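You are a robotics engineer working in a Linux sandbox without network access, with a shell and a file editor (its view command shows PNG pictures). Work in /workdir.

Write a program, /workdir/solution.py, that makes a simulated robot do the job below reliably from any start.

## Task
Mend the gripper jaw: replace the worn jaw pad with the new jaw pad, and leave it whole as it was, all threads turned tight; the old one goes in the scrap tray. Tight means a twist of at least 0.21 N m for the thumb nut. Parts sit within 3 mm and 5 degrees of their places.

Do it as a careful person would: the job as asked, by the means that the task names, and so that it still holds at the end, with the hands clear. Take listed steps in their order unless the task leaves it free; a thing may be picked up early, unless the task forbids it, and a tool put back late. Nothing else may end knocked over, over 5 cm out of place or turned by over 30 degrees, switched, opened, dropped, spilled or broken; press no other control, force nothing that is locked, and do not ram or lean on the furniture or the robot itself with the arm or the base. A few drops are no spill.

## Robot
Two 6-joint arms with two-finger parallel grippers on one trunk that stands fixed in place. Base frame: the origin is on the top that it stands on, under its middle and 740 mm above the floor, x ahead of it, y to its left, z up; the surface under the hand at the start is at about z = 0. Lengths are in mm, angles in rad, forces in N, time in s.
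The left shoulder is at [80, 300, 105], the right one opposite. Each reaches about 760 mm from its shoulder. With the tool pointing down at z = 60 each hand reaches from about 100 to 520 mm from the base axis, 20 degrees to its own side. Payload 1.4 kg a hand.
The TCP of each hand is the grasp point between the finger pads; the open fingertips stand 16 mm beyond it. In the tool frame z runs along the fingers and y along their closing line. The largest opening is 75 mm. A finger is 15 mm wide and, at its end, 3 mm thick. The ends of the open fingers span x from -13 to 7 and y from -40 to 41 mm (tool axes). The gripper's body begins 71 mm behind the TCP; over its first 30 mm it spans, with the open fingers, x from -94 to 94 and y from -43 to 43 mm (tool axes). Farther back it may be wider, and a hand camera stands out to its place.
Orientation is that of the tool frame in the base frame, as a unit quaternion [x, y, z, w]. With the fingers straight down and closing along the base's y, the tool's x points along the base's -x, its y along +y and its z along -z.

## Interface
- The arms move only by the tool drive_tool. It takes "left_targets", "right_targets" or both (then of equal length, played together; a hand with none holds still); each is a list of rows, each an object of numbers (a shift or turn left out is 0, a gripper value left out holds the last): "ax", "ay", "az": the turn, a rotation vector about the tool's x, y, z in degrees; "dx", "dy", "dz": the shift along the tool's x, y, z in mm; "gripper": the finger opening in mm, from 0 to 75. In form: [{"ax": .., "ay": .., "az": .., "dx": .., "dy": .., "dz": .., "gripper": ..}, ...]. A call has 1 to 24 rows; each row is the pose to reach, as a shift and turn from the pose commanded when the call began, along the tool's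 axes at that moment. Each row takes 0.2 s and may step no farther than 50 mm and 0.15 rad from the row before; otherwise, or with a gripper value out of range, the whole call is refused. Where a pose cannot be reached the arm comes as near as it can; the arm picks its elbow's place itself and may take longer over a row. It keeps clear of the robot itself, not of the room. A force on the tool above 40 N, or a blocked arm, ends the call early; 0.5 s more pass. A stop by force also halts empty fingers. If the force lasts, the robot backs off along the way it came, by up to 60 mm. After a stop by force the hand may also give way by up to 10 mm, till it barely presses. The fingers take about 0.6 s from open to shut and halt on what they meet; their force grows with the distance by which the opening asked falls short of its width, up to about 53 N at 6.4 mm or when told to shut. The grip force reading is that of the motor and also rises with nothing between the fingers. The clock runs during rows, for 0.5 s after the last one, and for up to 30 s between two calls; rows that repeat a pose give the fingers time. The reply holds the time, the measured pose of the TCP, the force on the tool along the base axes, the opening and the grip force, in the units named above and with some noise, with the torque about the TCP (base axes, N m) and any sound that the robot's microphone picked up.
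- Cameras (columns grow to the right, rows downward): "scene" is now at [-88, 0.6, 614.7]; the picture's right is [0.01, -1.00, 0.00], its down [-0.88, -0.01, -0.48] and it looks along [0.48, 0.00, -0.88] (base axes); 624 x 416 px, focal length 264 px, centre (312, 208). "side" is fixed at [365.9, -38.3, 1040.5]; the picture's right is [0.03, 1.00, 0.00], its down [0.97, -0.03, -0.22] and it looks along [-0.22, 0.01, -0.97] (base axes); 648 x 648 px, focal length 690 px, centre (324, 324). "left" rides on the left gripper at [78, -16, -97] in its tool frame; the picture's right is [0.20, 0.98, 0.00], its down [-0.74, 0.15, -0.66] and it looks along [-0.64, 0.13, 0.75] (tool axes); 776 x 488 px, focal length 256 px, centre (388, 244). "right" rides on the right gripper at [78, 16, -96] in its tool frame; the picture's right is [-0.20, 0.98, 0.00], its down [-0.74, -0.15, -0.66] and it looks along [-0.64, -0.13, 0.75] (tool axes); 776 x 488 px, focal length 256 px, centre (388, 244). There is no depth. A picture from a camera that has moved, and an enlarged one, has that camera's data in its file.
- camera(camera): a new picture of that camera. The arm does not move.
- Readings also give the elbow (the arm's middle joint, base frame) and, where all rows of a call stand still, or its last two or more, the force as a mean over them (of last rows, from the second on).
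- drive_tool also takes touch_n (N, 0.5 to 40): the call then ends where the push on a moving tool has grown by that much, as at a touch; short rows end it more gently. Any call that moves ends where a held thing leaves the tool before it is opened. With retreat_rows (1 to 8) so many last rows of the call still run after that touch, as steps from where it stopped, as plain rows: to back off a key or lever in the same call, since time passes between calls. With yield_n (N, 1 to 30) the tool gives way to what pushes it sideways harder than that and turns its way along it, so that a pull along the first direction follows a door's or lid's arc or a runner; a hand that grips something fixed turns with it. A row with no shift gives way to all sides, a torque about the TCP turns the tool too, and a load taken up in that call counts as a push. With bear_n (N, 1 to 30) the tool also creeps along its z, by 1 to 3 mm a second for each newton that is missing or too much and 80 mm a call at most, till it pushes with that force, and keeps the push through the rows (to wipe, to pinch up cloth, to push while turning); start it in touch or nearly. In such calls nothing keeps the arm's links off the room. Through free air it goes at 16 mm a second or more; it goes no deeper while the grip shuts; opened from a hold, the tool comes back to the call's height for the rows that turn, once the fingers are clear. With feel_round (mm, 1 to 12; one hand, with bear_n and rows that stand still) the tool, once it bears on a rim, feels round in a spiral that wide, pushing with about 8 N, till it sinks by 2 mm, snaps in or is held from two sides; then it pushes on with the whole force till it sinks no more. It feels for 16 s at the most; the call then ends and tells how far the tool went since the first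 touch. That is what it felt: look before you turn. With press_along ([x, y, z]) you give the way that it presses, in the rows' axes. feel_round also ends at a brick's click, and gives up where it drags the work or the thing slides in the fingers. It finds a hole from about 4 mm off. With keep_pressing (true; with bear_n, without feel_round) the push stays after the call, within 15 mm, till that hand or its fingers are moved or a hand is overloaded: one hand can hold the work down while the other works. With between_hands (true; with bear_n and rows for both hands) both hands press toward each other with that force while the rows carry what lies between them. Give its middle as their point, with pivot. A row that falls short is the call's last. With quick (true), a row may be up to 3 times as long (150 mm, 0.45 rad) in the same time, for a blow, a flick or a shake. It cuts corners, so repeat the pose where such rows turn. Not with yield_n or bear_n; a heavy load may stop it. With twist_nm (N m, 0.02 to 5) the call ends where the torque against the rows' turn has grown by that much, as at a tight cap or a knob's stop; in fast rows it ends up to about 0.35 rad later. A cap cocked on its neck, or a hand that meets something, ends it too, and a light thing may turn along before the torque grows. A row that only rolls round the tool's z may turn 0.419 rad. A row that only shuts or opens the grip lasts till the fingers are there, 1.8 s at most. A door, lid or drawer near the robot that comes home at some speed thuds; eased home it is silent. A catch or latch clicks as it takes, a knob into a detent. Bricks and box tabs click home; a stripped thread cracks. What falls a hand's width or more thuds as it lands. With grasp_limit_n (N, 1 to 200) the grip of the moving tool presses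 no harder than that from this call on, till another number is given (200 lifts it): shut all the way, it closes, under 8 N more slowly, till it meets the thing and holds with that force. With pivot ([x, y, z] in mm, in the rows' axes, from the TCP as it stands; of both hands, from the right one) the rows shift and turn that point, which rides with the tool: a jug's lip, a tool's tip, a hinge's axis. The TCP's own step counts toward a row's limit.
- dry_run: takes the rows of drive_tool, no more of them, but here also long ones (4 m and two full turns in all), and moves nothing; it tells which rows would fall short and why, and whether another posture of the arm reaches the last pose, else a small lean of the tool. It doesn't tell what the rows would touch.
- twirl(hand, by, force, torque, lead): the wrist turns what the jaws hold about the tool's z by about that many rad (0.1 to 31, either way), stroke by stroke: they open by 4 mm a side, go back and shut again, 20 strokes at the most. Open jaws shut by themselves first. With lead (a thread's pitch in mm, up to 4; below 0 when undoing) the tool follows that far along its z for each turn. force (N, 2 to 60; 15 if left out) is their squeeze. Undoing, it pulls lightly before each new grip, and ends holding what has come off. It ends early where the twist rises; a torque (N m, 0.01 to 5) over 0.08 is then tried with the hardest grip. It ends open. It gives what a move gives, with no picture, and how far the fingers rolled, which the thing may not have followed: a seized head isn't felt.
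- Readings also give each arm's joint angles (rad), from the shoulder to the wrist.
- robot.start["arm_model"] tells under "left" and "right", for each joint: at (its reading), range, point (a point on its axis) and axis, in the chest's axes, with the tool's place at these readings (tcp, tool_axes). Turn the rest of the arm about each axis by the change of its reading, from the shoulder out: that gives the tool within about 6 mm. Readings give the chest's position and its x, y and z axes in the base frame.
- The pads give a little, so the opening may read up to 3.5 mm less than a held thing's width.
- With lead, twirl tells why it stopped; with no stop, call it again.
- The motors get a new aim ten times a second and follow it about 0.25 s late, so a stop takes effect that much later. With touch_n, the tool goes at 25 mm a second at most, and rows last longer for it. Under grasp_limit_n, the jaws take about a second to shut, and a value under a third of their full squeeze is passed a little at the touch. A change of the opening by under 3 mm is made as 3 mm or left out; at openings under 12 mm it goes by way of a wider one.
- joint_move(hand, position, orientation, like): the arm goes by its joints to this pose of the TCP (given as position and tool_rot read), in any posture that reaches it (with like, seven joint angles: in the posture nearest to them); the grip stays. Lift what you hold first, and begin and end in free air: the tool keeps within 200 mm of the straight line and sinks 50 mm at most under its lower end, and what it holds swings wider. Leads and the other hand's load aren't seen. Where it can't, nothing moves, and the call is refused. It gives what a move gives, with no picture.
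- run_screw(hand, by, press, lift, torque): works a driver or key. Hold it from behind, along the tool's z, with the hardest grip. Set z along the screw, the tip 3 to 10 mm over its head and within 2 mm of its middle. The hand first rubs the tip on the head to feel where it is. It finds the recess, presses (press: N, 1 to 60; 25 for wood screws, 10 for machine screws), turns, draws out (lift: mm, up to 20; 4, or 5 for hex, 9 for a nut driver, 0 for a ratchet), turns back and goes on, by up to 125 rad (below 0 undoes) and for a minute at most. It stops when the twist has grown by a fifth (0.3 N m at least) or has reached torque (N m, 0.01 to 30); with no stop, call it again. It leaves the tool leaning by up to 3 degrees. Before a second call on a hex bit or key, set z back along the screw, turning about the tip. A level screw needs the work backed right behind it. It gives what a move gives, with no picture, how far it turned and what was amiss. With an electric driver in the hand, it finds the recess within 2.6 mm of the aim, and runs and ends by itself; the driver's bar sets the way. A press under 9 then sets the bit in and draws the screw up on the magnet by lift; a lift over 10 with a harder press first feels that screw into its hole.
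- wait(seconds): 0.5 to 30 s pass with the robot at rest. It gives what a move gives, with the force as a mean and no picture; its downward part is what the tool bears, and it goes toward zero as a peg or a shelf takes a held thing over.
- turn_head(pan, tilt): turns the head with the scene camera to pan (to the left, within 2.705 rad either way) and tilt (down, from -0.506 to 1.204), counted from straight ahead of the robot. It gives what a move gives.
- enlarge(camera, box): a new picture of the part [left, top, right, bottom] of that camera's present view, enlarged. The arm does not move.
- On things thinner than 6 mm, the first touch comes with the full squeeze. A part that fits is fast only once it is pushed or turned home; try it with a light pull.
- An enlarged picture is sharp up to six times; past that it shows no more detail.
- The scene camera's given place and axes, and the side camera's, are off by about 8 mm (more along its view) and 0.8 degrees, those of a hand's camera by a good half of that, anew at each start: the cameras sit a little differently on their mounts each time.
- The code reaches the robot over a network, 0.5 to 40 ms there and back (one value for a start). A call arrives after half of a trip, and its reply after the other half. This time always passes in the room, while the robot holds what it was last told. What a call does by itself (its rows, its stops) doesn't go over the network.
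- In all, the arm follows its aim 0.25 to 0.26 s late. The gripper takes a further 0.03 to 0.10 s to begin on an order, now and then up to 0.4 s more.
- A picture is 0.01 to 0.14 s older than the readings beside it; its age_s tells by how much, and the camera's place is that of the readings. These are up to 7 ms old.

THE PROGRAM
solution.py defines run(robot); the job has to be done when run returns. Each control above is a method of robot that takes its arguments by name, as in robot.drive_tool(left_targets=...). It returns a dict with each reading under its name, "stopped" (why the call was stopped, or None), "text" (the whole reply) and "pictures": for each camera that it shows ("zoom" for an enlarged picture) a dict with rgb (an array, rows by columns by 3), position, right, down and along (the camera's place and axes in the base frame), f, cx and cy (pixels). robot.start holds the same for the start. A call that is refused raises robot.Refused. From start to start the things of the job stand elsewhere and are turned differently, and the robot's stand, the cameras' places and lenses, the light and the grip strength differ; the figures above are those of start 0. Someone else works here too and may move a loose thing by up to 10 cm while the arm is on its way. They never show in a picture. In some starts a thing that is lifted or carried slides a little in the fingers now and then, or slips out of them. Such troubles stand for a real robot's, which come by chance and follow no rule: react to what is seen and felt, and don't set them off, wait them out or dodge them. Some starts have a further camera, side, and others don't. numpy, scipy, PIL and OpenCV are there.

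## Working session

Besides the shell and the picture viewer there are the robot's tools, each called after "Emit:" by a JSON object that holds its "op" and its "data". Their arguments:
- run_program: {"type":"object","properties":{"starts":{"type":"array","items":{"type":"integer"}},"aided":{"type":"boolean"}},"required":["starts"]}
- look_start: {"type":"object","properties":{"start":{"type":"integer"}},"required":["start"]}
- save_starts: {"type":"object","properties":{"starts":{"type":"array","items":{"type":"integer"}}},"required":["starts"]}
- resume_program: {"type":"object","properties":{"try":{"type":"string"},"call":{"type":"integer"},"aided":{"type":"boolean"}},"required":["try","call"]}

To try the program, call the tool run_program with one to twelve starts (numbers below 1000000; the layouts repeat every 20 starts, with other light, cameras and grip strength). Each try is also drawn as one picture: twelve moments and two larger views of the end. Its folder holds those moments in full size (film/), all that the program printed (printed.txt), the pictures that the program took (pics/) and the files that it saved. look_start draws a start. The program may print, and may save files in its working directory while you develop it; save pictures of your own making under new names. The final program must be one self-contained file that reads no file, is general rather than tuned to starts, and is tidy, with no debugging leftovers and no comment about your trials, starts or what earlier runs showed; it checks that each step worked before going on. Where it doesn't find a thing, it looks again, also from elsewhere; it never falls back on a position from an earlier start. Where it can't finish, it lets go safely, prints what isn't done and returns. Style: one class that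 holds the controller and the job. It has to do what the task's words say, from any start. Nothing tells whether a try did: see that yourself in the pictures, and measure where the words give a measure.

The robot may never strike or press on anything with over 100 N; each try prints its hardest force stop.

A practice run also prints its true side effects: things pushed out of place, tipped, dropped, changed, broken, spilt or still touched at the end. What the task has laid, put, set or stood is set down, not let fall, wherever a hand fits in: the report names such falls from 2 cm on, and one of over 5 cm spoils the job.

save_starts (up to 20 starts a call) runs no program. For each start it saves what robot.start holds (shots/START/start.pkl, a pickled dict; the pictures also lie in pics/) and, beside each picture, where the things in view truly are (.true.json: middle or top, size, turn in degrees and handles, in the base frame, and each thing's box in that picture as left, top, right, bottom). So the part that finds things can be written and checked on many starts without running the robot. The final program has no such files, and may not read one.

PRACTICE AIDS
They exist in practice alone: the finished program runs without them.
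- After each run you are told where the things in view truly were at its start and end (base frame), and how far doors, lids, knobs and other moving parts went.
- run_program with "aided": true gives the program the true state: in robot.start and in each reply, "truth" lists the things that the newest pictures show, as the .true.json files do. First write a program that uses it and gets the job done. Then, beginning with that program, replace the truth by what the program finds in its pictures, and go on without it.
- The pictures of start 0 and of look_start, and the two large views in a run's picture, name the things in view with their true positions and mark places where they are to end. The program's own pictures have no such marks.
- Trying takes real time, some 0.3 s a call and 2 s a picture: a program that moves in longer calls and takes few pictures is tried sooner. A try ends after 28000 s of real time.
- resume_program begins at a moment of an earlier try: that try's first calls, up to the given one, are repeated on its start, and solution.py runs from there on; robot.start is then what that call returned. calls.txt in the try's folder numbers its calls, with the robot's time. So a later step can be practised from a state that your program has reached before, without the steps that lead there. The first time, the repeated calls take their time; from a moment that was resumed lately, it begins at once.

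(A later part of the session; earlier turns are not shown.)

View /tmp/a.png

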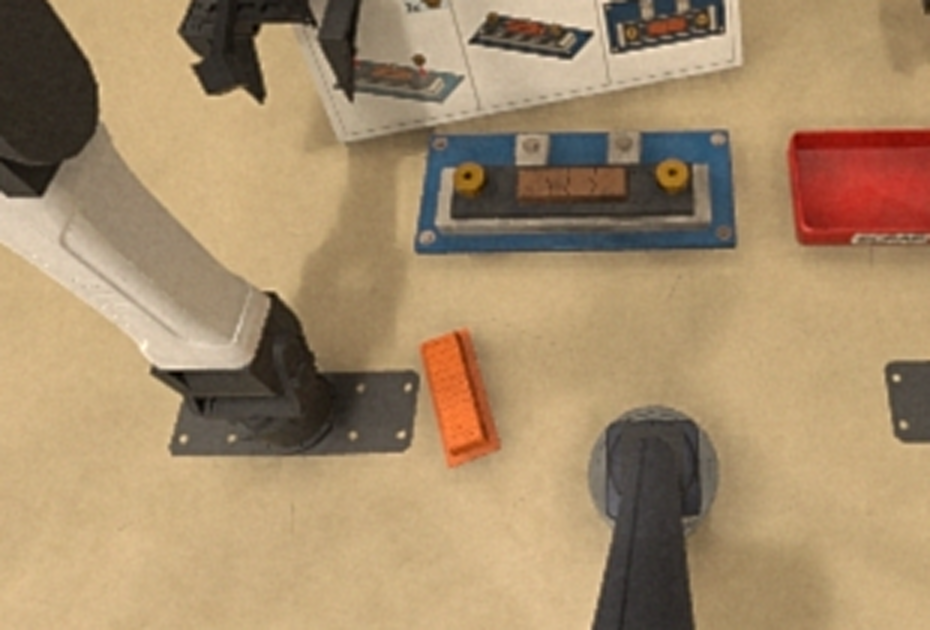

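```bash
cd /workdir/dev; ls; cat mk.sh; wc -l src/*; cat src/a_geometry.py src/b_vision.py
```

```text
__pycache__
base0.py
bundle.py
core.py
e1.py
e2.py
e3.py
e4.py
e5.py
e6.py
e7.py
exp_base.py
feas.py
fing1.py
fing2.py
kin1.py
load.py
mk.sh
model.py
mont.py
shim.py
show.py
src
state_nut0.pkl
state_nut1.pkl
state_nuts_off.pkl
state_pad_up.pkl
t1.py
t2.py
t3.py
t4.py
vf.py
vis.py
wf.py
x1.py
x2.py
x3.py
x4.py
x5.py
x6.py
x7.py
x8.py
x9.py
#!/bin/bash
# mk.sh [experiment file]: builds solution.py, with the shim if an experiment is given
cd /workdir/dev; cat src/[a-z]_*.py > core.py
if [ -n "$1" ]; then cat core.py shim.py "$1" > ../solution.py; else cp core.py ../solution.py; fi
python -m py_compile ../solution.py
  125 src/a_geometry.py
  209 src/b_vision.py
   72 src/c_things.py
  187 src/d_control.py
  136 src/e_seeing.py
  153 src/f_handling.py
   98 src/g_nuts.py
   49 src/h_job.py
 1029 total
"""Replaces the worn pad of a gripper jaw.

Every thing is a set of convex solids whose outlines are fitted to the pictures. The fixture is the
reference: each look at it corrects a Kalman filter of the errors in the arm's readings."""
from types import SimpleNamespace

import cv2
import numpy as np
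from scipy.spatial import ConvexHull
from scipy.spatial.transform import Rotation

# Rough colours of the materials, compared as brightness, red-green and yellow-blue on a log scale.
PAINTS = dict(table=(175, 150, 110), blue=(42, 70, 97), steel=(150, 140, 125), black=(53, 50, 46),
              brass=(134, 97, 26), orange=(180, 80, 28), brown=(110, 72, 47), red=(150, 25, 20),
              finger=(42, 40, 38))
PAINT = {name: i for i, name in enumerate(PAINTS)}
OPPONENT = np.array([[1 / 3, 1 / 3, 1 / 3], [1.6, -1.6, 0], [0.8, 0.8, -1.6]], np.float32)
SHADES = np.log(np.array(list(PAINTS.values())) + 12.0) @ OPPONENT.T


def pose(position=(0, 0, 0), turn=(0, 0, 0)):
    """A 4 x 4 pose from a position and a rotation vector or matrix."""
    out = np.eye(4)
    turn = np.asarray(turn, float)
    out[:3, :3] = turn if turn.ndim == 2 else cv2.Rodrigues(turn)[0]
    out[:3, 3] = position
    return out


def inverse(a):
    return pose(-a[:3, :3].T @ a[:3, 3], a[:3, :3].T)


def carry(a, points):
    return np.asarray(points, float) @ a[:3, :3].T + a[:3, 3]


def rotvec(a):
    return Rotation.from_matrix(a[:3, :3]).as_rotvec()


def gap(a, b):
    """The shift and turn, in base axes, that lead from pose a to pose b."""
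    return np.r_[b[:3, 3] - a[:3, 3], rotvec(b[:3, :3] @ a[:3, :3].T)]


def nudge(a, step):
    return pose(a[:3, 3] + step[:3], pose(turn=step[3:])[:3, :3] @ a[:3, :3])


def raised(a, by):
    return pose((0, 0, by)) @ a


def spin(degrees):
    return pose(turn=(0, 0, np.radians(degrees)))


def heading(a):
    """The direction of a pose's x axis, seen from above, in degrees."""
    return np.degrees(np.arctan2(a[1, 0], a[0, 0]))


def tilt(a):
    return np.degrees(np.arccos(np.clip(a[2, 2], -1, 1)))


def wrap(degrees):
    return (degrees + 180) % 360 - 180


def downward(position, yaw, lean=0):
    """A tool pose with the fingers down, the camera toward yaw and the hand leaning that way."""
    return pose(position) @ spin(yaw) @ pose(turn=(np.pi, 0, 0)) @ pose(turn=(0, -np.radians(lean), 0))


def squared(offset):
    """The nearest pose in the tool's frame that lies midway between the fingers, its x along their line."""
    up = offset[:3, 2] * [1, 0, 1] / np.linalg.norm(offset[[0, 2], 2])
    across = np.array([0, np.copysign(1, offset[1, 0]), 0])
    return pose(offset[:3, 3] * [1, 0, 1], np.column_stack([across, np.cross(up, across), up]))


def solid(points, paint, traced=True):
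    """A convex solid; one that is not traced only hides what lies behind it."""
    points = np.asarray(points, float)
    hull = ConvexHull(points)
    edges = [(*sorted(set(hull.simplices[i]) & set(hull.simplices[j])), i, j)
             for i, near in enumerate(hull.neighbors) for j in near
             if i < j and hull.equations[i, :3] @ hull.equations[j, :3] < 1 - 1e-9]
    edges = np.array(edges)
    middle = (points.min(0) + points.max(0)) / 2
    return dict(points=points, planes=np.unique(hull.equations.round(7), axis=0), ends=edges[:, :2],
                faces=hull.equations[edges[:, 2:]], paint=PAINT[paint], traced=traced,
                middle=middle, radius=np.linalg.norm(points - middle, axis=1).max())


def block(x, y, z, paint, bevel=0.0, traced=True):
    """A box between the given limits, with its edges bevelled."""
    corners = np.array([(a, b, c) for a in x for b in y for c in z], float)
    if bevel:
        inward = np.sign(corners.mean(0) - corners) * bevel
        corners = np.vstack([corners + inward * keep for keep in 1 - np.eye(3)])
    return solid(corners, paint, traced)


def drum(x, y, radius, z, paint, traced=True):
    angles = np.arange(28) * 2 * np.pi / 28
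    return solid([(x + radius * np.cos(a), y + radius * np.sin(a), h) for a in angles for h in z],
                 paint, traced)


def finger_shapes(opening):
    tip = np.array([[5.4, 0, 16], [-4.5, 0, 16], [6.3, 2.5, 16.2]])
    knee = np.array([[-15.2, -0.1, 4.5], [6.3, 8, -14.8], [6, -0.2, 7.7]])
    root = np.array([[-62.6, 2.8, -49.7], [7.6, 24.2, -55], [-1.3, 2, -55]])
    shapes = [block((-100, 12), (-75, 75), (-110, -54), 'finger', traced=False)]
    for side in (1, -1):
        for points in (np.vstack([tip, knee]), np.vstack([knee, root])):
            shapes.append(solid((points + [0, opening / 2, 0]) * [1, side, 1], 'finger'))
    shapes += [block((-66, -25), (side * opening / 2 - 28, side * opening / 2 + 28), (-60, -47), 'finger',
                     traced=False) for side in (1, -1)]
    return shapes


def camera_pose(picture):
    return pose(picture['position'], rotvec(np.transpose([picture[k] for k in ('right', 'down', 'along')])))


def project(picture, points):
    """Pixels of points that are given in the camera's frame."""
    return points[..., :2] / points[..., 2:] * picture['f'] + [picture['cx'], picture['cy']]


def shows(picture, points):
    ahead = carry(inverse(picture['pose']), points)
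    pixels = project(picture, ahead)
    return (ahead[:, 2] > 0).all() and (pixels > 0).all() and (pixels < picture['rgb'].shape[1::-1]).all()


def rays(picture, pixels):
    flat = (np.asarray(pixels, float) - [picture['cx'], picture['cy']]) / picture['f']
    return np.concatenate([flat, np.ones(flat.shape[:-1] + (1,))], axis=-1)


def cast(bodies, directions):
    """Depth and paint of what each ray from the camera meets first."""
    depth = np.full(len(directions), np.inf)
    paint = np.zeros(len(directions), int)
    for shapes, at in bodies.values():
        eye = inverse(at)[:3, 3]
        along = directions @ at[:3, :3]
        unit = along / np.linalg.norm(along, axis=1, keepdims=True)
        for shape in shapes:
            to = shape['middle'] - eye
            near = np.flatnonzero(to @ to - (unit @ to) ** 2 < shape['radius'] ** 2)
            if not len(near):
                continue
            slope = along[near] @ shape['planes'][:, :3].T
            slope[slope == 0] = 1e-12
            reach = -(shape['planes'][:, :3] @ eye + shape['planes'][:, 3]) / slope
            enter = np.where(slope < 0, reach, -np.inf).max(1)
            leave = np.where(slope > 0, reach, np.inf).min(1)
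            hit = (enter < leave) & (enter > 0) & (enter < depth[near])
            depth[near[hit]], paint[near[hit]] = enter[hit], shape['paint']
    return depth, paint


def outline(picture, bodies, moving, spacing):
    """Points on the visible outlines of the moving bodies, in the camera's frame, with their outward
    normals in the picture and the colour contrast that is to be expected across them."""
    bodies = {name: (shapes, inverse(picture['pose']) @ at) for name, (shapes, at) in bodies.items()}
    found = [np.zeros((0, 6))]
    for shapes, at in (bodies[name] for name in moving):
        eye = np.append(inverse(at)[:3, 3], 1)
        for shape in shapes:
            front = shape['faces'] @ eye > 0
            ends = shape['ends'][front[:, 0] != front[:, 1]]
            if not shape['traced'] or not len(ends):
                continue
            corners = carry(at, shape['points'])
            a, b = corners[ends[:, 0]], corners[ends[:, 1]]
            length = np.linalg.norm(b - a, axis=1) * picture['f'] / np.maximum((a + b)[:, 2] / 2, 60)
            count = np.ceil(np.clip(length / spacing, 0.5, 150)).astype(int)
            edge = np.repeat(np.arange(len(ends)), count)
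            share = (np.arange(len(edge)) - np.repeat(np.cumsum(count) - count, count) + 0.5) / count[edge]
            across = np.cross(a, b)[edge]
            across *= -np.sign(across @ corners.mean(0))[:, None]
            found.append(np.column_stack([a[edge] + (b - a)[edge] * share[:, None], across[:, :2],
                                          np.full(len(edge), shape['paint'])]))
    found = np.vstack(found)
    found = found[found[:, 2] > 25]
    pixels = project(picture, found[:, :3])
    height, width = picture['rgb'].shape[:2]
    inside = ((pixels > 4) & (pixels < [width - 4, height - 4])).all(1)
    found, pixels = found[inside], pixels[inside]
    normals = found[:, 3:5] / np.linalg.norm(found[:, 3:5], axis=1, keepdims=True)
    depth, paint = (x.reshape(4, -1) for x in cast(bodies, rays(
        picture, np.vstack([pixels + k * normals for k in (-0.05, 0.05, -2.5, 2.5)]))))
    seen = ((depth[0] > found[:, 2] - 3) & (depth[1] > found[:, 2] - 0.5) & (paint[0] == found[:, 5])
            & (paint[0] != paint[1]) & (paint[2] == paint[0]) & (paint[3] == paint[1]))
    contrast = SHADES[paint[1]] - SHADES[paint[0]]
    seen &= np.linalg.norm(contrast, axis=1) > 0.4
    return found[seen, :3], normals[seen], contrast[seen]


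def profiles(picture, pixels, normals, contrast, stride, half):
    """How well each place along each normal matches its expected edge, and the edge strength."""
    blurred = picture.setdefault('blurred', {})
    if stride not in blurred:
        blurred[stride] = cv2.GaussianBlur(picture['rgb'].astype(np.float32), (0, 0), 0.65 * stride)
    steps = np.arange(-half - 2, half + 3) * stride
    lines = pixels[:, None] + steps[None, :, None] * normals[:, None] - 0.5
    sideways = (normals[:, ::-1] * [1, -1])[:, None] * 1.3 * stride
    colour = sum(cv2.remap(blurred[stride], (lines + k * sideways).astype(np.float32), None, cv2.INTER_LINEAR,
                           borderMode=cv2.BORDER_REPLICATE) for k in (-1, 0, 1)) / 3
    shade = np.log(colour + 12) @ OPPONENT.T
    jump = shade[:, 4:] - shade[:, :-4]
    size = np.linalg.norm(contrast, axis=1)[:, None]
    along = np.einsum('nsc,nc->ns', jump, contrast) / size
    agreement = np.clip(along / (np.linalg.norm(jump, axis=2) + 0.03), 0, 1)
    match = np.clip(along / (0.6 * size), 0, 1) * agreement ** 2
    strength = np.linalg.norm(colour[:, 3:-1] - colour[:, 1:-3], axis=2)
    return match, strength


def coarse_step(slope, match, spread, state, sigma):
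    """The motion, sought by sampling, that puts most outline points on matching edges."""
    random = np.random.default_rng(0)
    pick = slice(None, None, 1 + len(slope) // 350)
    slope, match = slope[pick], np.ascontiguousarray(match[pick], np.float32)
    mean, scatter = np.zeros(6), np.diag(spread ** 2) * 1.5
    for blur in (4, 3, 2.2, 1.6, 1.2, 1, 0.8):
        wide = cv2.GaussianBlur(cv2.dilate(match, np.ones((1, 2 * int(blur / 2) + 1))), (21, 1), blur)
        wide[:, [0, -1]] = 0
        tries = random.multivariate_normal(mean, scatter, 1200, method='cholesky')
        places = np.clip(tries @ slope.T + 40.5, 0, 80).astype(int)
        score = wide[np.arange(len(slope)), places].mean(1) - 0.002 * (((state + tries) / sigma) ** 2).sum(1)
        best = tries[np.argsort(score)[-40:]]
        mean, scatter = best.mean(0), 1.6 * np.cov(best.T) + np.diag(spread ** 2) * 1e-4
    return mean


def fine_step(slope, match, strength, state, sigma):
    """A robust least-squares step onto the nearest edges, the share of points that then lie on one,
    and the step's covariance."""
    index = np.arange(len(slope))
    peak = (strength[:, 1:-1] >= strength[:, :-2]) & (strength[:, 1:-1] > strength[:, 2:])
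    worth = peak * match[:, 1:-1] * np.sqrt(strength[:, 1:-1]) * np.exp(-np.arange(-5, 6) ** 2 / 40)
    at = worth.argmax(1) + 1
    before, top, after = (strength[index, at + k] for k in (-1, 0, 1))
    offset = at - 6 + np.clip(0.5 * (before - after) / np.minimum(before - 2 * top + after, -1e-6), -1, 1)
    trust = np.where((worth.max(1) > 0) & (match[index, at] > 0.15), np.minimum(2 * match[index, at], 1), 0)
    step = np.zeros(6)
    for scale in (3, 2, 1.5, 1, 1):
        weight = trust / (1 + ((offset - slope @ step) / scale) ** 2) / 9
        normal = slope.T @ (slope * weight[:, None]) + np.diag(sigma ** -2)
        step = np.linalg.solve(normal, slope.T @ (weight * offset) - state / sigma ** 2)
    found = (trust > 0) & (np.abs(offset - slope @ step) < 2)
    return step, found.sum() / max(len(found), 60), np.linalg.inv(normal)


def fit(pictures, bodies, moving, frame, sigma):
    """Moves some bodies as one until their outlines lie on the pictures' edges.

    The motion is sought along and about the axes of frame, with the given standard deviations. Returns
    the motion, the share of the outline that was found in the pictures, and the motion's covariance."""
    sigma = np.asarray(sigma, float)
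    state, spread = np.zeros(6), sigma
    motion, share, doubt = np.eye(4), 0.0, np.diag(sigma ** 2)
    for coarse in (True, True, False, False, False):
        moved = {name: (shapes, motion @ at if name in moving else at) for name, (shapes, at) in bodies.items()}
        rows = []
        for picture in pictures:
            points, normals, contrast = outline(picture, moved, moving, 8 if coarse else 5)
            if len(points) < 4:
                continue
            axes = inverse(picture['pose']) @ frame @ pose(state[:3])
            pull = np.column_stack([normals, -(normals * points[:, :2]).sum(1) / points[:, 2]])
            pull *= picture['f'] / points[:, 2:]
            slope = np.hstack([pull @ axes[:3, :3], np.cross(points - axes[:3, 3], pull) @ axes[:3, :3]])
            span = 3 * np.percentile(np.linalg.norm(slope * spread, axis=1), 80)
            stride, half = (int(np.clip(np.ceil(span / 40), 1, 8)), 40) if coarse else (1, 6)
            rows.append((slope / stride, *profiles(picture, project(picture, points), normals, contrast,
                                                   stride, half)))
        if not rows:
            return np.eye(4), 0.0, np.diag(sigma ** 2)
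        slope, match, strength = (np.vstack(part) for part in zip(*rows))
        if coarse:
            step, spread = coarse_step(slope, match, spread, state, sigma), spread * 0.35
        else:
            step, share, doubt = fine_step(slope, match, strength, state, sigma)
        state = state + step
        motion = frame @ pose(state[:3], state[3:]) @ inverse(frame)
    return motion, share, doubt


def top_view(picture, height):
    """The work area seen from above, as if all of it lay at this height: its points and their paints."""
    x, y = np.meshgrid(np.arange(-60, 520, GRID), np.arange(-600, 600, GRID), indexing='ij')
    points = np.dstack([x, y, np.full(x.shape, height)])
    ahead = carry(inverse(picture['pose']), points)
    ahead[..., 2] = np.maximum(ahead[..., 2], 1)
    pixels = (project(picture, ahead) - 0.5).astype(np.float32)
    seen = ((pixels >= 0) & (pixels <= np.array(picture['rgb'].shape[1::-1]) - 1)).all(2)
    shade = np.log(cv2.remap(picture['rgb'], pixels, None, cv2.INTER_LINEAR) + 12.0) @ OPPONENT.T
    table = seen & (np.linalg.norm(shade - SHADES[PAINT['table']], axis=2) < 0.7)
    if table.sum() > 500:
        shade += SHADES[PAINT['table']] - np.median(shade[table], axis=0)
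    distance = np.linalg.norm((shade[:, :, None] - SHADES[:-1]) * [0.6, 1, 1], axis=3)
    return points, np.where(seen, distance.argmin(2), -1)


def candidates(picture, paint, size, height, allowed, count):
    """The level poses at which a patch of this paint and size best stands out from its surroundings."""
    points, paints = top_view(picture, height)
    mask = (paints == PAINT[paint]).astype(np.float32)
    reach = int(np.hypot(*size) / 2 / GRID) + 8
    u, v = np.mgrid[-reach:reach + 1, -reach:reach + 1] * GRID
    yaws = np.arange(0, 180, 180 if size[0] == size[1] else 6)
    scores = []
    for c, s in zip(np.cos(np.radians(yaws)), np.sin(np.radians(yaws))):
        beyond = np.maximum(np.abs(c * u + s * v) - size[0] / 2, np.abs(c * v - s * u) - size[1] / 2)
        inside, around = beyond < 0, (beyond > 4) & (beyond < 16)
        scores.append(cv2.filter2D(mask, -1, (inside / inside.sum() - around / around.sum()).astype(np.float32)))
    score, best = np.max(scores, axis=0) * allowed(points), np.argmax(scores, axis=0)
    found = []
    while len(found) < count and score.max() > 0.15:
        peak = np.unravel_index(score.argmax(), score.shape)
        found.append(pose((*points[peak][:2], 0)) @ spin(yaws[best[peak]]))
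        score[np.linalg.norm(points - points[peak], axis=2) < max(size) * 0.8] = 0
    return found
```

```bash
cd /workdir/dev; cat src/c_things.py src/d_control.py
```

```text
def pad_shapes(paint, width=30.0):
    """The solids of a rubber pad; all of it gets narrower in a grip."""
    k = width / 30
    body = [(k * x * side, y * end, z) for x, y, z in ((15, 49, 4), (15, 49, 20), (13.8, 48.6, 24.5))
            for side in (1, -1) for end in (1, -1)]
    return [block((-22 * k, 22 * k), (-56, 56), (0, 4), paint), solid(body, paint),
            block((-13 * k, 13 * k), (-46.5, 46.5), (24.5, 26), paint)]


def ring(outer, inner, z, paint):
    """Four blocks round an opening; outer and inner are half sizes."""
    return [shape for k in (1, -1) for shape in (
        block((-outer[0], outer[0]), (k * inner[1], k * outer[1]), z, paint),
        block((k * inner[0], k * outer[0]), (-inner[1], inner[1]), z, paint))]


def tray_shapes():
    rim = np.vstack([drum(x, y, 9, (0, 35), 'red')['points'] for x in (-46, 46) for y in (-76, 76)])
    walls = [rim[k * rim[:, axis] > limit] for axis, limit in ((0, 51), (1, 81)) for k in (1, -1)]
    corners = [rim[(j * rim[:, 0] > 49) & (k * rim[:, 1] > 79)] for j in (1, -1) for k in (1, -1)]
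    return [solid(points, 'red') for points in walls + corners + [rim * [1, 1, TRAY_FLOOR / 35]]]


def thing(shapes, paint, size, level, hold=0, width=0, squeeze=0, rim=0, play=(0, 0)):
    """A kind of thing: its solids (origin under its middle, length along y); the size and height of the
    patch that it shows from above; the height, width and force at which it is gripped; how far above its
    seat it meets a rim, and how far beside and above that seat it still counts as home."""
    return SimpleNamespace(shapes=shapes, paint=paint, size=size, level=level, hold=hold, width=width,
                           squeeze=squeeze, rim=rim, play=play,
                           points=np.vstack([shape['points'] for shape in shapes]))


def pad(paint):
    return thing(pad_shapes(paint), paint, (44, 112), 12, hold=24.5, width=28.8, squeeze=35, rim=4, play=(1.9, 3.3))


STUD = {'left': 90, 'right': -90}
STUD_TOP, POCKET_FLOOR, BODY_TOP, FRAME_TOP, TRAY_FLOOR, PITCH = 55, 29, 33, 43, 4, 1.25
FULL_GRIP = 200
NUT = thing([drum(0, 0, 14, (11, 24), 'brass'), drum(0, 0, 7.6, (0, 11), 'brass')],
            'brass', (26, 26), 18, hold=20, width=27, squeeze=FULL_GRIP, rim=12, play=(3, 9.5))
THINGS = {
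    'fixture': thing([block((-45, 85), (-150, 150), (0, 10), 'blue', 1.8),
                      block((-30, 30), (-125, 125), (10, POCKET_FLOOR), 'steel')]
                     + ring((29.8, 124.8), (23, 57), (POCKET_FLOOR, BODY_TOP - 0.2), 'steel')
                     + [block((30, 76), (y - 16, y + 16), (10, 23), 'steel', 2.7) for y in (45, -45)]
                     + [drum(0, y, 3.9, (BODY_TOP, 54.5), 'steel') for y in STUD.values()],
                     'blue', (130, 300), 10),
    'tray': thing(tray_shapes(), 'red', (110, 170), 18),
    'frame': thing(ring((26, 110), (16, 50), (0, 10), 'black'), 'black', (52, 220), 8,
                   hold=18.5, width=51.6, squeeze=FULL_GRIP, rim=22, play=(3, 5)),
    'worn pad': pad('brown'), 'new pad': pad('orange'),
    'left nut': NUT, 'right nut': NUT}
SEATS = {'worn pad': (0, 0, POCKET_FLOOR), 'new pad': (0, 0, POCKET_FLOOR), 'frame': (0, 0, BODY_TOP),
         'left nut': (0, STUD['left'], FRAME_TOP), 'right nut': (0, STUD['right'], FRAME_TOP)}

HANDS = ('left', 'right')
JOINTS = [0, 1, 3, 4, 5, 6]
# Errors of an arm's readings: six joint offsets, two sags, the base's place, and play at the tool.
PLAY = np.array([0.7, 0.7, 0.7, 0.005, 0.005, 0.005])
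ERROR = np.r_[0, -0.025, 0, 0, 0, 0, 0.025, 0.015, np.zeros(9)]
ERROR_SIGMA = np.r_[0.02, 0.015, 0.02, 0.025, 0.04, 0.06, 0.008, 0.008, 9, 9, 3, PLAY]
# Balls (x, y, z, radius) in the tool's frame that cover the hand.
HAND_BALLS = np.array([[0, 0, 0, 42], [75, 0, -100, 45], [-44, 0, -85, 62], [-44, 0, -170, 50]])
GRID = 3.0
CRUISE = 98
SWEEP = 97
THREAD_START = 49.7
TIGHT, FIRM = 0.21, 0.35
NEAR, WIDE = (4, 4, 2, 0.015, 0.015, 0.04), (8, 8, 4, 0.03, 0.03, 0.06)


class Mender:
    def __init__(self, robot):
        self.robot = robot
        self.now = robot.start
        self.arms = robot.start['arm_model']
        self.chest = pose(robot.start['chest position'], np.transpose(robot.start['chest axes']))
        self.mount = {hand: inverse(self.read(hand)) @ camera_pose(robot.start['pictures'][hand])
                      for hand in HANDS}
        self.mount['scene'] = np.eye(4)
        self.error = {hand: ERROR for hand in HANDS}
        self.doubt = {hand: np.diag(ERROR_SIGMA ** 2) for hand in HANDS}
        self.lying = {}
        self.held = {}
        self.active = None

    # ---- The arms

    def call(self, control, **arguments):
        reply = getattr(self.robot, control)(**arguments)
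        if 'left_position' in reply:
            self.now = reply
        return reply

    def read(self, hand):
        return pose(self.now[hand + '_position'], Rotation.from_quat(self.now[hand + '_tool_rot']).as_matrix())

    def joints(self, hand):
        return np.array(self.now[hand + '_joint angles'])[JOINTS]

    def width(self, hand):
        return self.now[hand + '_gripper_width']

    def base(self, hand):
        return carry(self.chest, self.arms[hand]['point'][0])[:2]

    def bearing(self, hand, point):
        """The direction from the arm's base to a point, in degrees."""
        x, y = point[:2] - self.base(hand)
        return np.degrees(np.arctan2(y, x))

    def chain(self, hand, joints):
        """The tool's pose as it reads at these joint angles, its Jacobian, and how the errors move it."""
        arm, at, points, axes = self.arms[hand], self.chest, [], []
        for index, angle in zip(JOINTS, joints):
            axis = np.array(arm['axis'][index]) / np.linalg.norm(arm['axis'][index])
            point = np.array(arm['point'][index])
            points.append(carry(at, point))
            axes.append(at[:3, :3] @ axis)
            at = at @ pose(point, axis * (angle - arm['at'][index])) @ pose(-point)
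        at = at @ pose(arm['tcp'], rotvec(np.transpose(arm['tool_axes'])))
        points, axes = np.array(points), np.array(axes)
        jacobian = np.vstack([np.cross(axes, at[:3, 3] - points).T, axes.T])
        load = (np.cross((points[4] + at[:3, 3]) / 2 - points, [0, 0, -1]) * axes).sum(1) / 300
        return at, jacobian, np.hstack([jacobian, (jacobian * load)[:, 1:3], np.eye(6)[:, :3], np.eye(6)])

    def tool(self, hand):
        """Where the tool truly is."""
        return nudge(self.read(hand), self.chain(hand, self.joints(hand))[2] @ self.error[hand])

    def solve(self, hand, goal, joints):
        """The joint angles that bring the tool to goal, the readings' error there, and the miss."""
        weight = np.array([1, 1, 1, 200, 200, 200])
        for _ in range(25):
            at, jacobian, effect = self.chain(hand, joints)
            miss = gap(nudge(at, effect @ self.error[hand]), goal) * weight
            if np.linalg.norm(miss) < 0.05:
                break
            slope = jacobian * weight[:, None]
            step = np.linalg.solve(slope.T @ slope + 25 * np.eye(6), slope.T @ miss)
            joints = joints + step / max(1, np.abs(step).max() / 0.4)
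        return joints, effect @ self.error[hand], np.linalg.norm(miss)

    def ease(self, hand, goal):
        """How far a pose stays from the joints' limits and from the robot's posts; below 0 it is barred."""
        arm, bearing = self.arms[hand], self.bearing(hand, carry(goal, HAND_BALLS[3, :3]))
        roll = wrap(heading(goal) - bearing - 180)
        seed = np.array([np.radians(bearing) * np.sign(arm['axis'][0][2]), 0.3, 1.7, 1.1, np.pi / 2,
                         np.radians(roll) * np.sign(arm['axis'][6][2])])
        if abs(roll) > 135:
            return -1.0
        joints, _, miss = self.solve(hand, goal, seed)
        low, high = np.array(arm['range'])[JOINTS].T
        balls = carry(goal, HAND_BALLS[:, :3])[:, :2]
        posts = [np.linalg.norm(balls - post, axis=1) - HAND_BALLS[:, 3] - radius
                 for post, radius in (((0, 0), 35), (self.base(hand), 45))]
        return -1.0 if miss > 1 else min((joints - low).min(), (high - joints).min(), np.min(posts) / 150)

    def rows(self, hand, steps, **options):
        """Drives by poses that are given in the frame of the present command."""
        opening = {'gripper': options.pop('gripper')} if 'gripper' in options else {}
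        rows = [dict(zip(('dx', 'dy', 'dz', 'ax', 'ay', 'az'),
                         np.r_[step[:3, 3], np.degrees(rotvec(step))].tolist()), **opening) for step in steps]
        return self.call('drive_tool', **{hand + '_targets': rows}, **options)

    def follow(self, hand, path, **options):
        """Leads the true tool through these poses; returns why it stopped early, if it did."""
        while path:
            joints, back, steps = self.joints(hand), inverse(self.read(hand)), [np.eye(4)]
            while path and len(steps) <= 24:
                joints, error, _ = self.solve(hand, path[0], joints)
                step = gap(steps[-1], back @ nudge(path[0], -error))
                parts = np.ceil(max(np.linalg.norm(step[:3]) / 45, np.linalg.norm(step[3:]) / 0.149, 1))
                steps.append(nudge(steps[-1], step / parts))
                path = path[1:] if parts == 1 else path
            reply = self.rows(hand, steps[1:], **options)
            if reply['stopped'] or 'out of reach' in reply['text']:
                return reply['stopped'] or 'out of reach'
        return None

    def line(self, hand, goal, stride=25, **options):
        start = self.tool(hand)
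        step = gap(start, goal)
        count = int(np.ceil(max(np.linalg.norm(step[:3]) / stride, np.linalg.norm(step[3:]) / 0.12, 1)))
        return self.follow(hand, [nudge(start, step * (k + 1) / count) for k in range(count)], **options)

    def settle(self, hand, goal, within, tries=4, **options):
        """Goes to a pose, and corrects what friction leaves over; tells whether nothing was in the way."""
        for _ in range(tries):
            tool = self.tool(hand)
            miss = gap(tool, goal)
            shift, turn = np.linalg.norm(miss[:3] * [1, 1, 0.6]), np.degrees(np.linalg.norm(miss[3:]))
            if shift < within and turn < within:
                break
            if self.line(hand, nudge(tool, miss * np.repeat([0.7 if shift < 4 else 1, turn > 0.8], 3)), **options):
                return False
        return True

    def rise(self, hand, height, **options):
        for _ in range(3):
            start = self.tool(hand)
            if start[2, 3] > height - 3 or self.line(hand, raised(start, height - start[2, 3]), **options):
                break

    def cruise(self, hand, goal, **options):
        """Goes over everything to a pose: straight, but round the arm's base and within the roll's range."""
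        height = max(CRUISE, goal[2, 3]) if hand not in self.held else self.carrying_height(hand)
        self.rise(hand, height)
        start, base = self.tool(hand), self.base(hand)
        ends = []
        for at in (start, goal):
            bearing = self.bearing(hand, carry(at, HAND_BALLS[3, :3]))
            roll = wrap(heading(at) - bearing - 180)
            bearing = self.bearing(hand, at[:3, 3]) + wrap(bearing - self.bearing(hand, at[:3, 3]))
            ends.append(np.r_[at[:2, 3], np.linalg.norm(at[:2, 3] - base),
                              bearing + roll - self.bearing(hand, at[:3, 3]),
                              rotvec(inverse(downward(at[:3, 3], heading(at))) @ at)])
        swing = abs(self.bearing(hand, start[:3, 3]) - self.bearing(hand, goal[:3, 3]))
        step = ends[1] - ends[0]
        count = int(np.ceil(max(np.linalg.norm(step[:2]) / 28, (swing + abs(step[3])) / 7.5, 2)))
        path = []
        for share in np.arange(1, count + 1) / count:
            now = ends[0] + step * share
            out = now[:2] - base
            point = base + out * max(1, min(now[2], 230) / np.linalg.norm(out))
            path.append(downward((*point, height), self.bearing(hand, point) + 180 + now[3]) @ pose(turn=now[4:]))
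        return self.follow(hand, path + ([goal] if abs(goal[2, 3] - height) > 2 else []), **options)

    def carrying_height(self, hand):
        name, offset = self.held[hand]
        tool = self.tool(hand)
        return STUD_TOP + 10 + tool[2, 3] - carry(tool @ offset, THINGS[name].points)[:, 2].min()

    def use(self, hand):
        """Clears the other hand out of the way."""
        if self.active not in (None, hand):
            self.rest(self.active)
        self.active = hand

    def rest(self, hand, bearing=50):
        bearing *= np.sign(self.base(hand)[1])
        point = carry(pose((*self.base(hand), 0)) @ spin(bearing), (215, 0, 115))
        self.cruise(hand, downward(point, bearing + 180))
        self.active = None

    def grip(self, hand, opening, force=FULL_GRIP):
        self.rows(hand, [np.eye(4)], gripper=opening, grasp_limit_n=force)

    def press(self, hand, force, **options):
        self.rows(hand, [np.eye(4)] * 6, bear_n=force, press_along=(-self.tool(hand)[2, :3]).tolist(), **options)

    def unload(self, hand):
        """Gives way to the force on the tool, so that the hand does not jump when it opens."""
        for _ in range(2):
            force = np.array(self.now[hand + '_force'])
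            if np.linalg.norm(force) > 5:
                self.line(hand, pose(force * min(0.7, 12 / np.linalg.norm(force))) @ self.tool(hand))
```

```bash
cd /workdir/dev; cat src/e_seeing.py src/f_handling.py
```

```text
    # ---- Seeing

    def bodies(self):
        bodies = {name: (THINGS[name].shapes, at) for name, at in self.lying.items()}
        for hand in HANDS:
            tool = self.tool(hand)
            bodies[hand] = (finger_shapes(self.width(hand)), tool)
            if hand in self.held:
                name, offset = self.held[hand]
                kind = THINGS[name]
                shapes = pad_shapes(kind.paint, self.width(hand) + 0.25) if 'pad' in name else kind.shapes
                bodies[name] = (shapes, tool @ offset)
        return bodies

    def place_camera(self, camera, pictures):
        for picture in pictures:
            picture['pose'] = (self.tool(camera) if camera in HANDS else camera_pose(picture)) @ self.mount[camera]
        return pictures

    def snap(self, camera):
        return self.place_camera(camera, [dict(self.call('camera', camera=camera)['pictures'][camera])])[0]

    def zoom(self, camera, whole, points):
        """An enlarged picture of the part of a view that holds these points."""
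        ahead = carry(inverse(whole['pose']), points)
        ahead[:, 2] = np.maximum(ahead[:, 2], 20)
        size = np.array(whole['rgb'].shape[1::-1])
        pixels = np.clip(project(whole, ahead), 0, size)
        half = size / 2 * np.clip(((np.ptp(pixels, axis=0) + 24) / size).max(), 1 / 6, 0.7)
        middle = np.clip((pixels.min(0) + pixels.max(0)) / 2, half, size - half)
        box = np.r_[middle - half, middle + half].round().astype(int).tolist()
        return dict(self.call('enlarge', camera=camera, box=box)['pictures']['zoom'], pose=whole['pose'])

    def corners(self, name):
        return carry(self.bodies()[name][1], THINGS[name].points)

    def calibrate(self, hand):
        """Finds how the camera sits on the hand, from the outline of the fingers."""
        for bearing in (50, 70, 30):
            self.rest(hand, bearing)
            whole, tool = self.snap(hand), self.tool(hand)
            fingers = finger_shapes(self.width(hand))
            close = self.zoom(hand, whole, carry(tool, np.vstack([shape['points'] for shape in fingers[1:5:2]])))
            motion, share, _ = fit([whole, close], {hand: (fingers, tool)}, [hand], whole['pose'],
                                   (5, 5, 5, 0.005, 0.005, 0.005))
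            if share > 0.8:
                self.mount[hand] = inverse(motion @ tool) @ whole['pose']
                return
        raise RuntimeError(f'the {hand} camera does not show its fingers clearly')

    def register(self, camera, pictures):
        """Corrects the camera's place by where its pictures show the fixture."""
        if camera not in HANDS:
            eye = pictures[0]['pose']
            motion, share, _ = fit(pictures, self.bodies(), ['fixture'], eye, (6, 6, 10, 0.008, 0.008, 0.012))
            if share > 0.5:
                self.mount[camera] = self.mount[camera] @ inverse(motion @ eye) @ eye
            self.place_camera(camera, pictures)
            return share > 0.5
        tool, effect = self.tool(camera), self.chain(camera, self.joints(camera))[2]
        doubt = self.doubt[camera] + np.diag(np.r_[np.zeros(11), PLAY ** 2])
        expected = effect @ doubt @ effect.T
        for leeway in (2, 4):
            motion, share, noise = fit(pictures, self.bodies(), ['fixture'], pose(tool[:3, 3]),
                                       leeway * np.sqrt(np.diag(expected)))
            if share > 0.68:
                gain = doubt @ effect.T @ np.linalg.inv(expected + noise)
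                self.error[camera] = self.error[camera] + gain @ gap(tool, inverse(motion) @ tool)
                self.doubt[camera] = doubt - gain @ effect @ doubt
                self.place_camera(camera, pictures)
                break
        return share > 0.68

    def look(self, camera, name):
        """A whole and an enlarged picture of a thing, placed by the fixture as far as it shows."""
        whole = self.snap(camera)
        pictures = [whole, self.zoom(camera, whole, self.corners(name))]
        self.register(camera, pictures)
        return pictures

    def refit(self, name, pictures, sigma=NEAR):
        """Measures anew where a lying thing is; tells whether it was seen there."""
        motion, share, _ = fit(pictures, self.bodies(), [name], self.lying[name], sigma)
        if share > 0.55:
            self.lying[name] = motion @ self.lying[name]
        return share > 0.55

    def search(self, name, camera):
        """Seeks a thing in all that a camera shows of the table before the leaflet."""
        kind, whole = THINGS[name], self.snap(camera)
        self.lying.pop(name, None)
        for at in candidates(whole, kind.paint, kind.size, kind.level, self.in_work_area, 3):
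            middle = (kind.points.min(0) + kind.points.max(0)) / 2
            self.lying[name] = at @ spin(180 * (at[0, 0] < 0)) @ pose(-middle * [1, 1, 0])
            pictures = [self.zoom(camera, whole, self.corners(name))]
            depth = 10 if name == 'fixture' else 4
            self.refit(name, pictures, (9, 9, depth, 0.015, 0.015, 0.08))
            if self.refit(name, pictures) and shows(whole, self.corners(name)):
                return True
            del self.lying[name]
        return False

    def in_work_area(self, points):
        if 'fixture' not in self.lying:
            return points[..., 0] < 400
        x, y, _ = np.moveaxis(carry(inverse(self.lying['fixture']), points), -1, 0)
        return (x < 100) | (np.abs(y) > 200)

    def find(self, name):
        """Looks for a thing from the head, with the arms in different places, and from the hands."""
        for bearing in (None, 50, 85, 0):
            for hand in HANDS:
                if bearing is not None and hand not in self.held:
                    self.rest(hand, bearing)
            if any(self.search(name, camera) for camera in ('scene', *HANDS)):
                return
        raise RuntimeError(f'the {name} was not found')

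    def seat(self, name):
        return self.lying['fixture'] @ pose(SEATS[name])

    def survey(self):
        for hand in HANDS:
            tool = self.tool(hand)
            self.line(hand, pose((270, tool[1, 3], 115), tool[:3, :3]))
        for hand in HANDS:
            self.calibrate(hand)
        self.call('turn_head', pan=0, tilt=1.1)
        self.find('fixture')
        seen = self.lying['fixture']
        self.lying['fixture'] = pose(seen[:3, 3] * [1, 1, 0]) @ spin(heading(seen))
        self.lying.update({name: self.seat(name) for name in SEATS if name != 'new pad'})
        self.look('scene', 'fixture')
        self.find('tray')
        self.find('new pad')

    # ---- Handling

    def comfort(self, hand, tool, lift):
        return min(self.ease(hand, tool), self.ease(hand, raised(tool, lift)) + 0.05)

    def facing(self, hand, name, at, grasp):
        """Of the poses that look alike for this thing, the one that the hand reaches best with this grasp."""
        turns = range(0, 360, 30) if THINGS[name] is NUT else (0, 180)
        options = [at @ spin(turn) for turn in turns]
        ease = [min(self.comfort(hand, option @ grasp, 35), 0.35)
                + 0.01 * np.cos(np.radians(heading(option @ grasp) - self.bearing(hand, at[:3, 3]) - 180))
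                for option in options]
        return options[int(np.argmax(ease))], max(ease)

    def plan(self, name, goal, hands):
        """The hand and grasp that best reach both the thing and its goal, and how easily they do."""
        best = (-np.inf,)
        for hand in hands:
            for lean in (0,) if THINGS[name] is NUT else (0, 10, -10, 20, -20, 28):
                grasp = downward((0, 0, THINGS[name].hold), 90, lean)
                start, ease = self.facing(hand, name, self.lying[name], grasp)
                ease = min(ease, self.facing(hand, name, goal, grasp)[1], 0.32) - abs(lean) / 300
                best = max(best, (ease, hand, start, grasp), key=lambda option: option[0])
        return best

    def free_spot(self, name, hands, near):
        """A clear place on the table, close to a point, where one of these hands can set a thing down."""
        floor = np.ones((300, 600), np.uint8)
        outlines = [self.corners(other)[:, :2] for other in self.lying if other != name]
        outlines += [drum(0, 0, 50, (0, 1), 'black')['points'][:, :2]]
        outlines += [self.base(hand) + [[-40, -105], [-40, 105], [40, 105], [40, -105]] for hand in HANDS]
        for points in outlines:
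            cv2.fillConvexPoly(floor, cv2.convexHull(((points + [100, 600])[:, ::-1] / 2).astype(np.int32)), 0)
        clear = 2 * cv2.distanceTransform(floor, cv2.DIST_L2, 5)
        width, length = THINGS[name].size
        cover = np.array([(x, y, 0) for x in np.linspace(-width, width, 3) / 2
                          for y in np.linspace(-length, length, 9) / 2])
        spots = []
        for yaw in (0,) if THINGS[name] is NUT else (0, 30, -30, 60, -60):
            for x in np.arange(70, self.lying['fixture'][0, 3] + 1, 10):
                for y in np.arange(-440, 441, 10):
                    cells = ((carry(spin(yaw), cover)[:, :2] + [x + 100, y + 600]) / 2).astype(int)
                    room = clear[cells[:, 0], cells[:, 1]].min()
                    if room > 12:
                        cost = np.hypot(x - near[0], y - near[1]) + abs(yaw) + 6 * max(0, 35 - room)
                        spots.append((cost, x, y, yaw))
        grasp = downward((0, 0, THINGS[name].hold), 90)
        for _, x, y, yaw in sorted(spots)[:400]:
            spot = pose((x, y, 0)) @ spin(yaw)
            if any(self.facing(hand, name, spot, grasp)[1] > 0.1 for hand in hands):
                return spot
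        raise RuntimeError(f'there is no room to lay the {name} aside')

    def gripped(self, hand, name):
        return abs(self.width(hand) - THINGS[name].width) < 3

    def take_hold(self, hand, name):
        """Notes a thing as held: midway between the fingers and square to them."""
        self.held[hand] = (name, squared(inverse(self.tool(hand)) @ self.lying.pop(name)))

    def holding(self, hand):
        return self.tool(hand) @ self.held[hand][1]

    def check_hold(self, hand):
        """Measures anew how the thing sits in the fingers; tells whether the pictures showed that."""
        name, offset = self.held[hand]
        if not self.gripped(hand, name):
            raise RuntimeError(f'the {name} has slipped out of the fingers')
        pictures = self.look(hand, name)
        for slide in (2.5, 8):
            self.held[hand] = (name, squared(offset))
            motion, share, _ = fit(pictures, self.bodies(), [name], self.holding(hand),
                                   (0.4, slide, slide, slide / 50, 0.003, 0.003))
            if share > 0.6:
                self.held[hand] = (name, inverse(self.tool(hand)) @ motion @ self.holding(hand))
                return True
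        return False

    def pick(self, name, goal, hands):
        """Grips a lying thing, looking at it on the way; returns the hand that holds it."""
        kind = THINGS[name]
        ease, hand, self.lying[name], grasp = self.plan(name, goal, hands)
        if ease < -0.1:
            raise RuntimeError(f'the {name} is out of reach')
        self.use(hand)
        self.cruise(hand, raised(self.lying[name] @ grasp, 42), gripper=min(kind.width + 24, 70))
        for height, sigma in ((20, WIDE), (0, NEAR), (0, NEAR)):
            if not self.refit(name, self.look(hand, name), sigma):
                raise RuntimeError(f'the {name} is not where it was')
            if not self.settle(hand, raised(self.lying[name] @ grasp, height), 1 + height / 10, 3, touch_n=20):
                raise RuntimeError(f'something is in the way to the {name}')
        self.grip(hand, 0, kind.squeeze)
        if not self.gripped(hand, name):
            raise RuntimeError(f'the fingers missed the {name}')
        self.take_hold(hand, name)
        return hand

    def bring(self, hand, goal):
        """Carries the held thing over its goal; returns the goal as the hand will meet it."""
        self.rise(hand, self.carrying_height(hand))
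        self.check_hold(hand)
        name, offset = self.held[hand]
        goal = self.facing(hand, name, goal, inverse(offset))[0]
        self.cruise(hand, raised(goal, STUD_TOP + 10 - goal[2, 3]) @ inverse(offset))
        return goal

    def hover(self, hand, goal, within, tries):
        """Brings the held thing to a pose by sight."""
        for _ in range(tries):
            self.check_hold(hand)
            miss = gap(self.holding(hand), goal)
            if np.linalg.norm(miss[:3] * [1, 1, 0.4]) < within and np.degrees(np.linalg.norm(miss[3:])) < within:
                break
            if not self.settle(hand, goal @ inverse(self.held[hand][1]), within * 0.7, touch_n=15):
                raise RuntimeError(f'the {self.held[hand][0]} met something on its way down')

    def let_go(self, hand):
        self.unload(hand)
        name, _ = self.held[hand]
        self.lying[name] = self.holding(hand)
        del self.held[hand]
        self.grip(hand, min(THINGS[name].width + 18, 70))

    def set_down(self, hand, goal):
        """Lowers the held thing till the table or the tray bears it, and lets go."""
        name = self.held[hand][0]
        self.hover(hand, raised(goal, 10), 3, 3)
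        self.press(hand, 3)
        if self.holding(hand)[2, 3] > goal[2, 3] + 8 or not self.gripped(hand, name):
            raise RuntimeError(f'the {name} did not come down on its place')
        self.let_go(hand)

    def is_home(self, name, at):
        miss = carry(inverse(self.seat(name)), at[:3, 3])
        return np.abs(miss[:2]).max() < THINGS[name].play[0] and miss[2] < THINGS[name].play[1]

    def insert(self, hand, goal):
        """Fits the held thing on its seat, feeling round where it meets a rim, and lets go."""
        name = self.held[hand][0]
        above = raised(goal, THINGS[name].rim + 5)
        for _ in range(6):
            self.hover(hand, above, 1.1, 4)
            for options in ({}, {'feel_round': 5}):
                self.press(hand, 5, **options)
                self.check_hold(hand)
                if self.is_home(name, self.holding(hand)):
                    self.let_go(hand)
                    self.lying[name] = raised(goal, max(0, self.lying[name][2, 3] - goal[2, 3] - 3))
                    return
            self.unload(hand)
            self.rise(hand, (above @ inverse(self.held[hand][1]))[2, 3] + 3, touch_n=15)
        raise RuntimeError(f'the {name} does not go into its place')
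```

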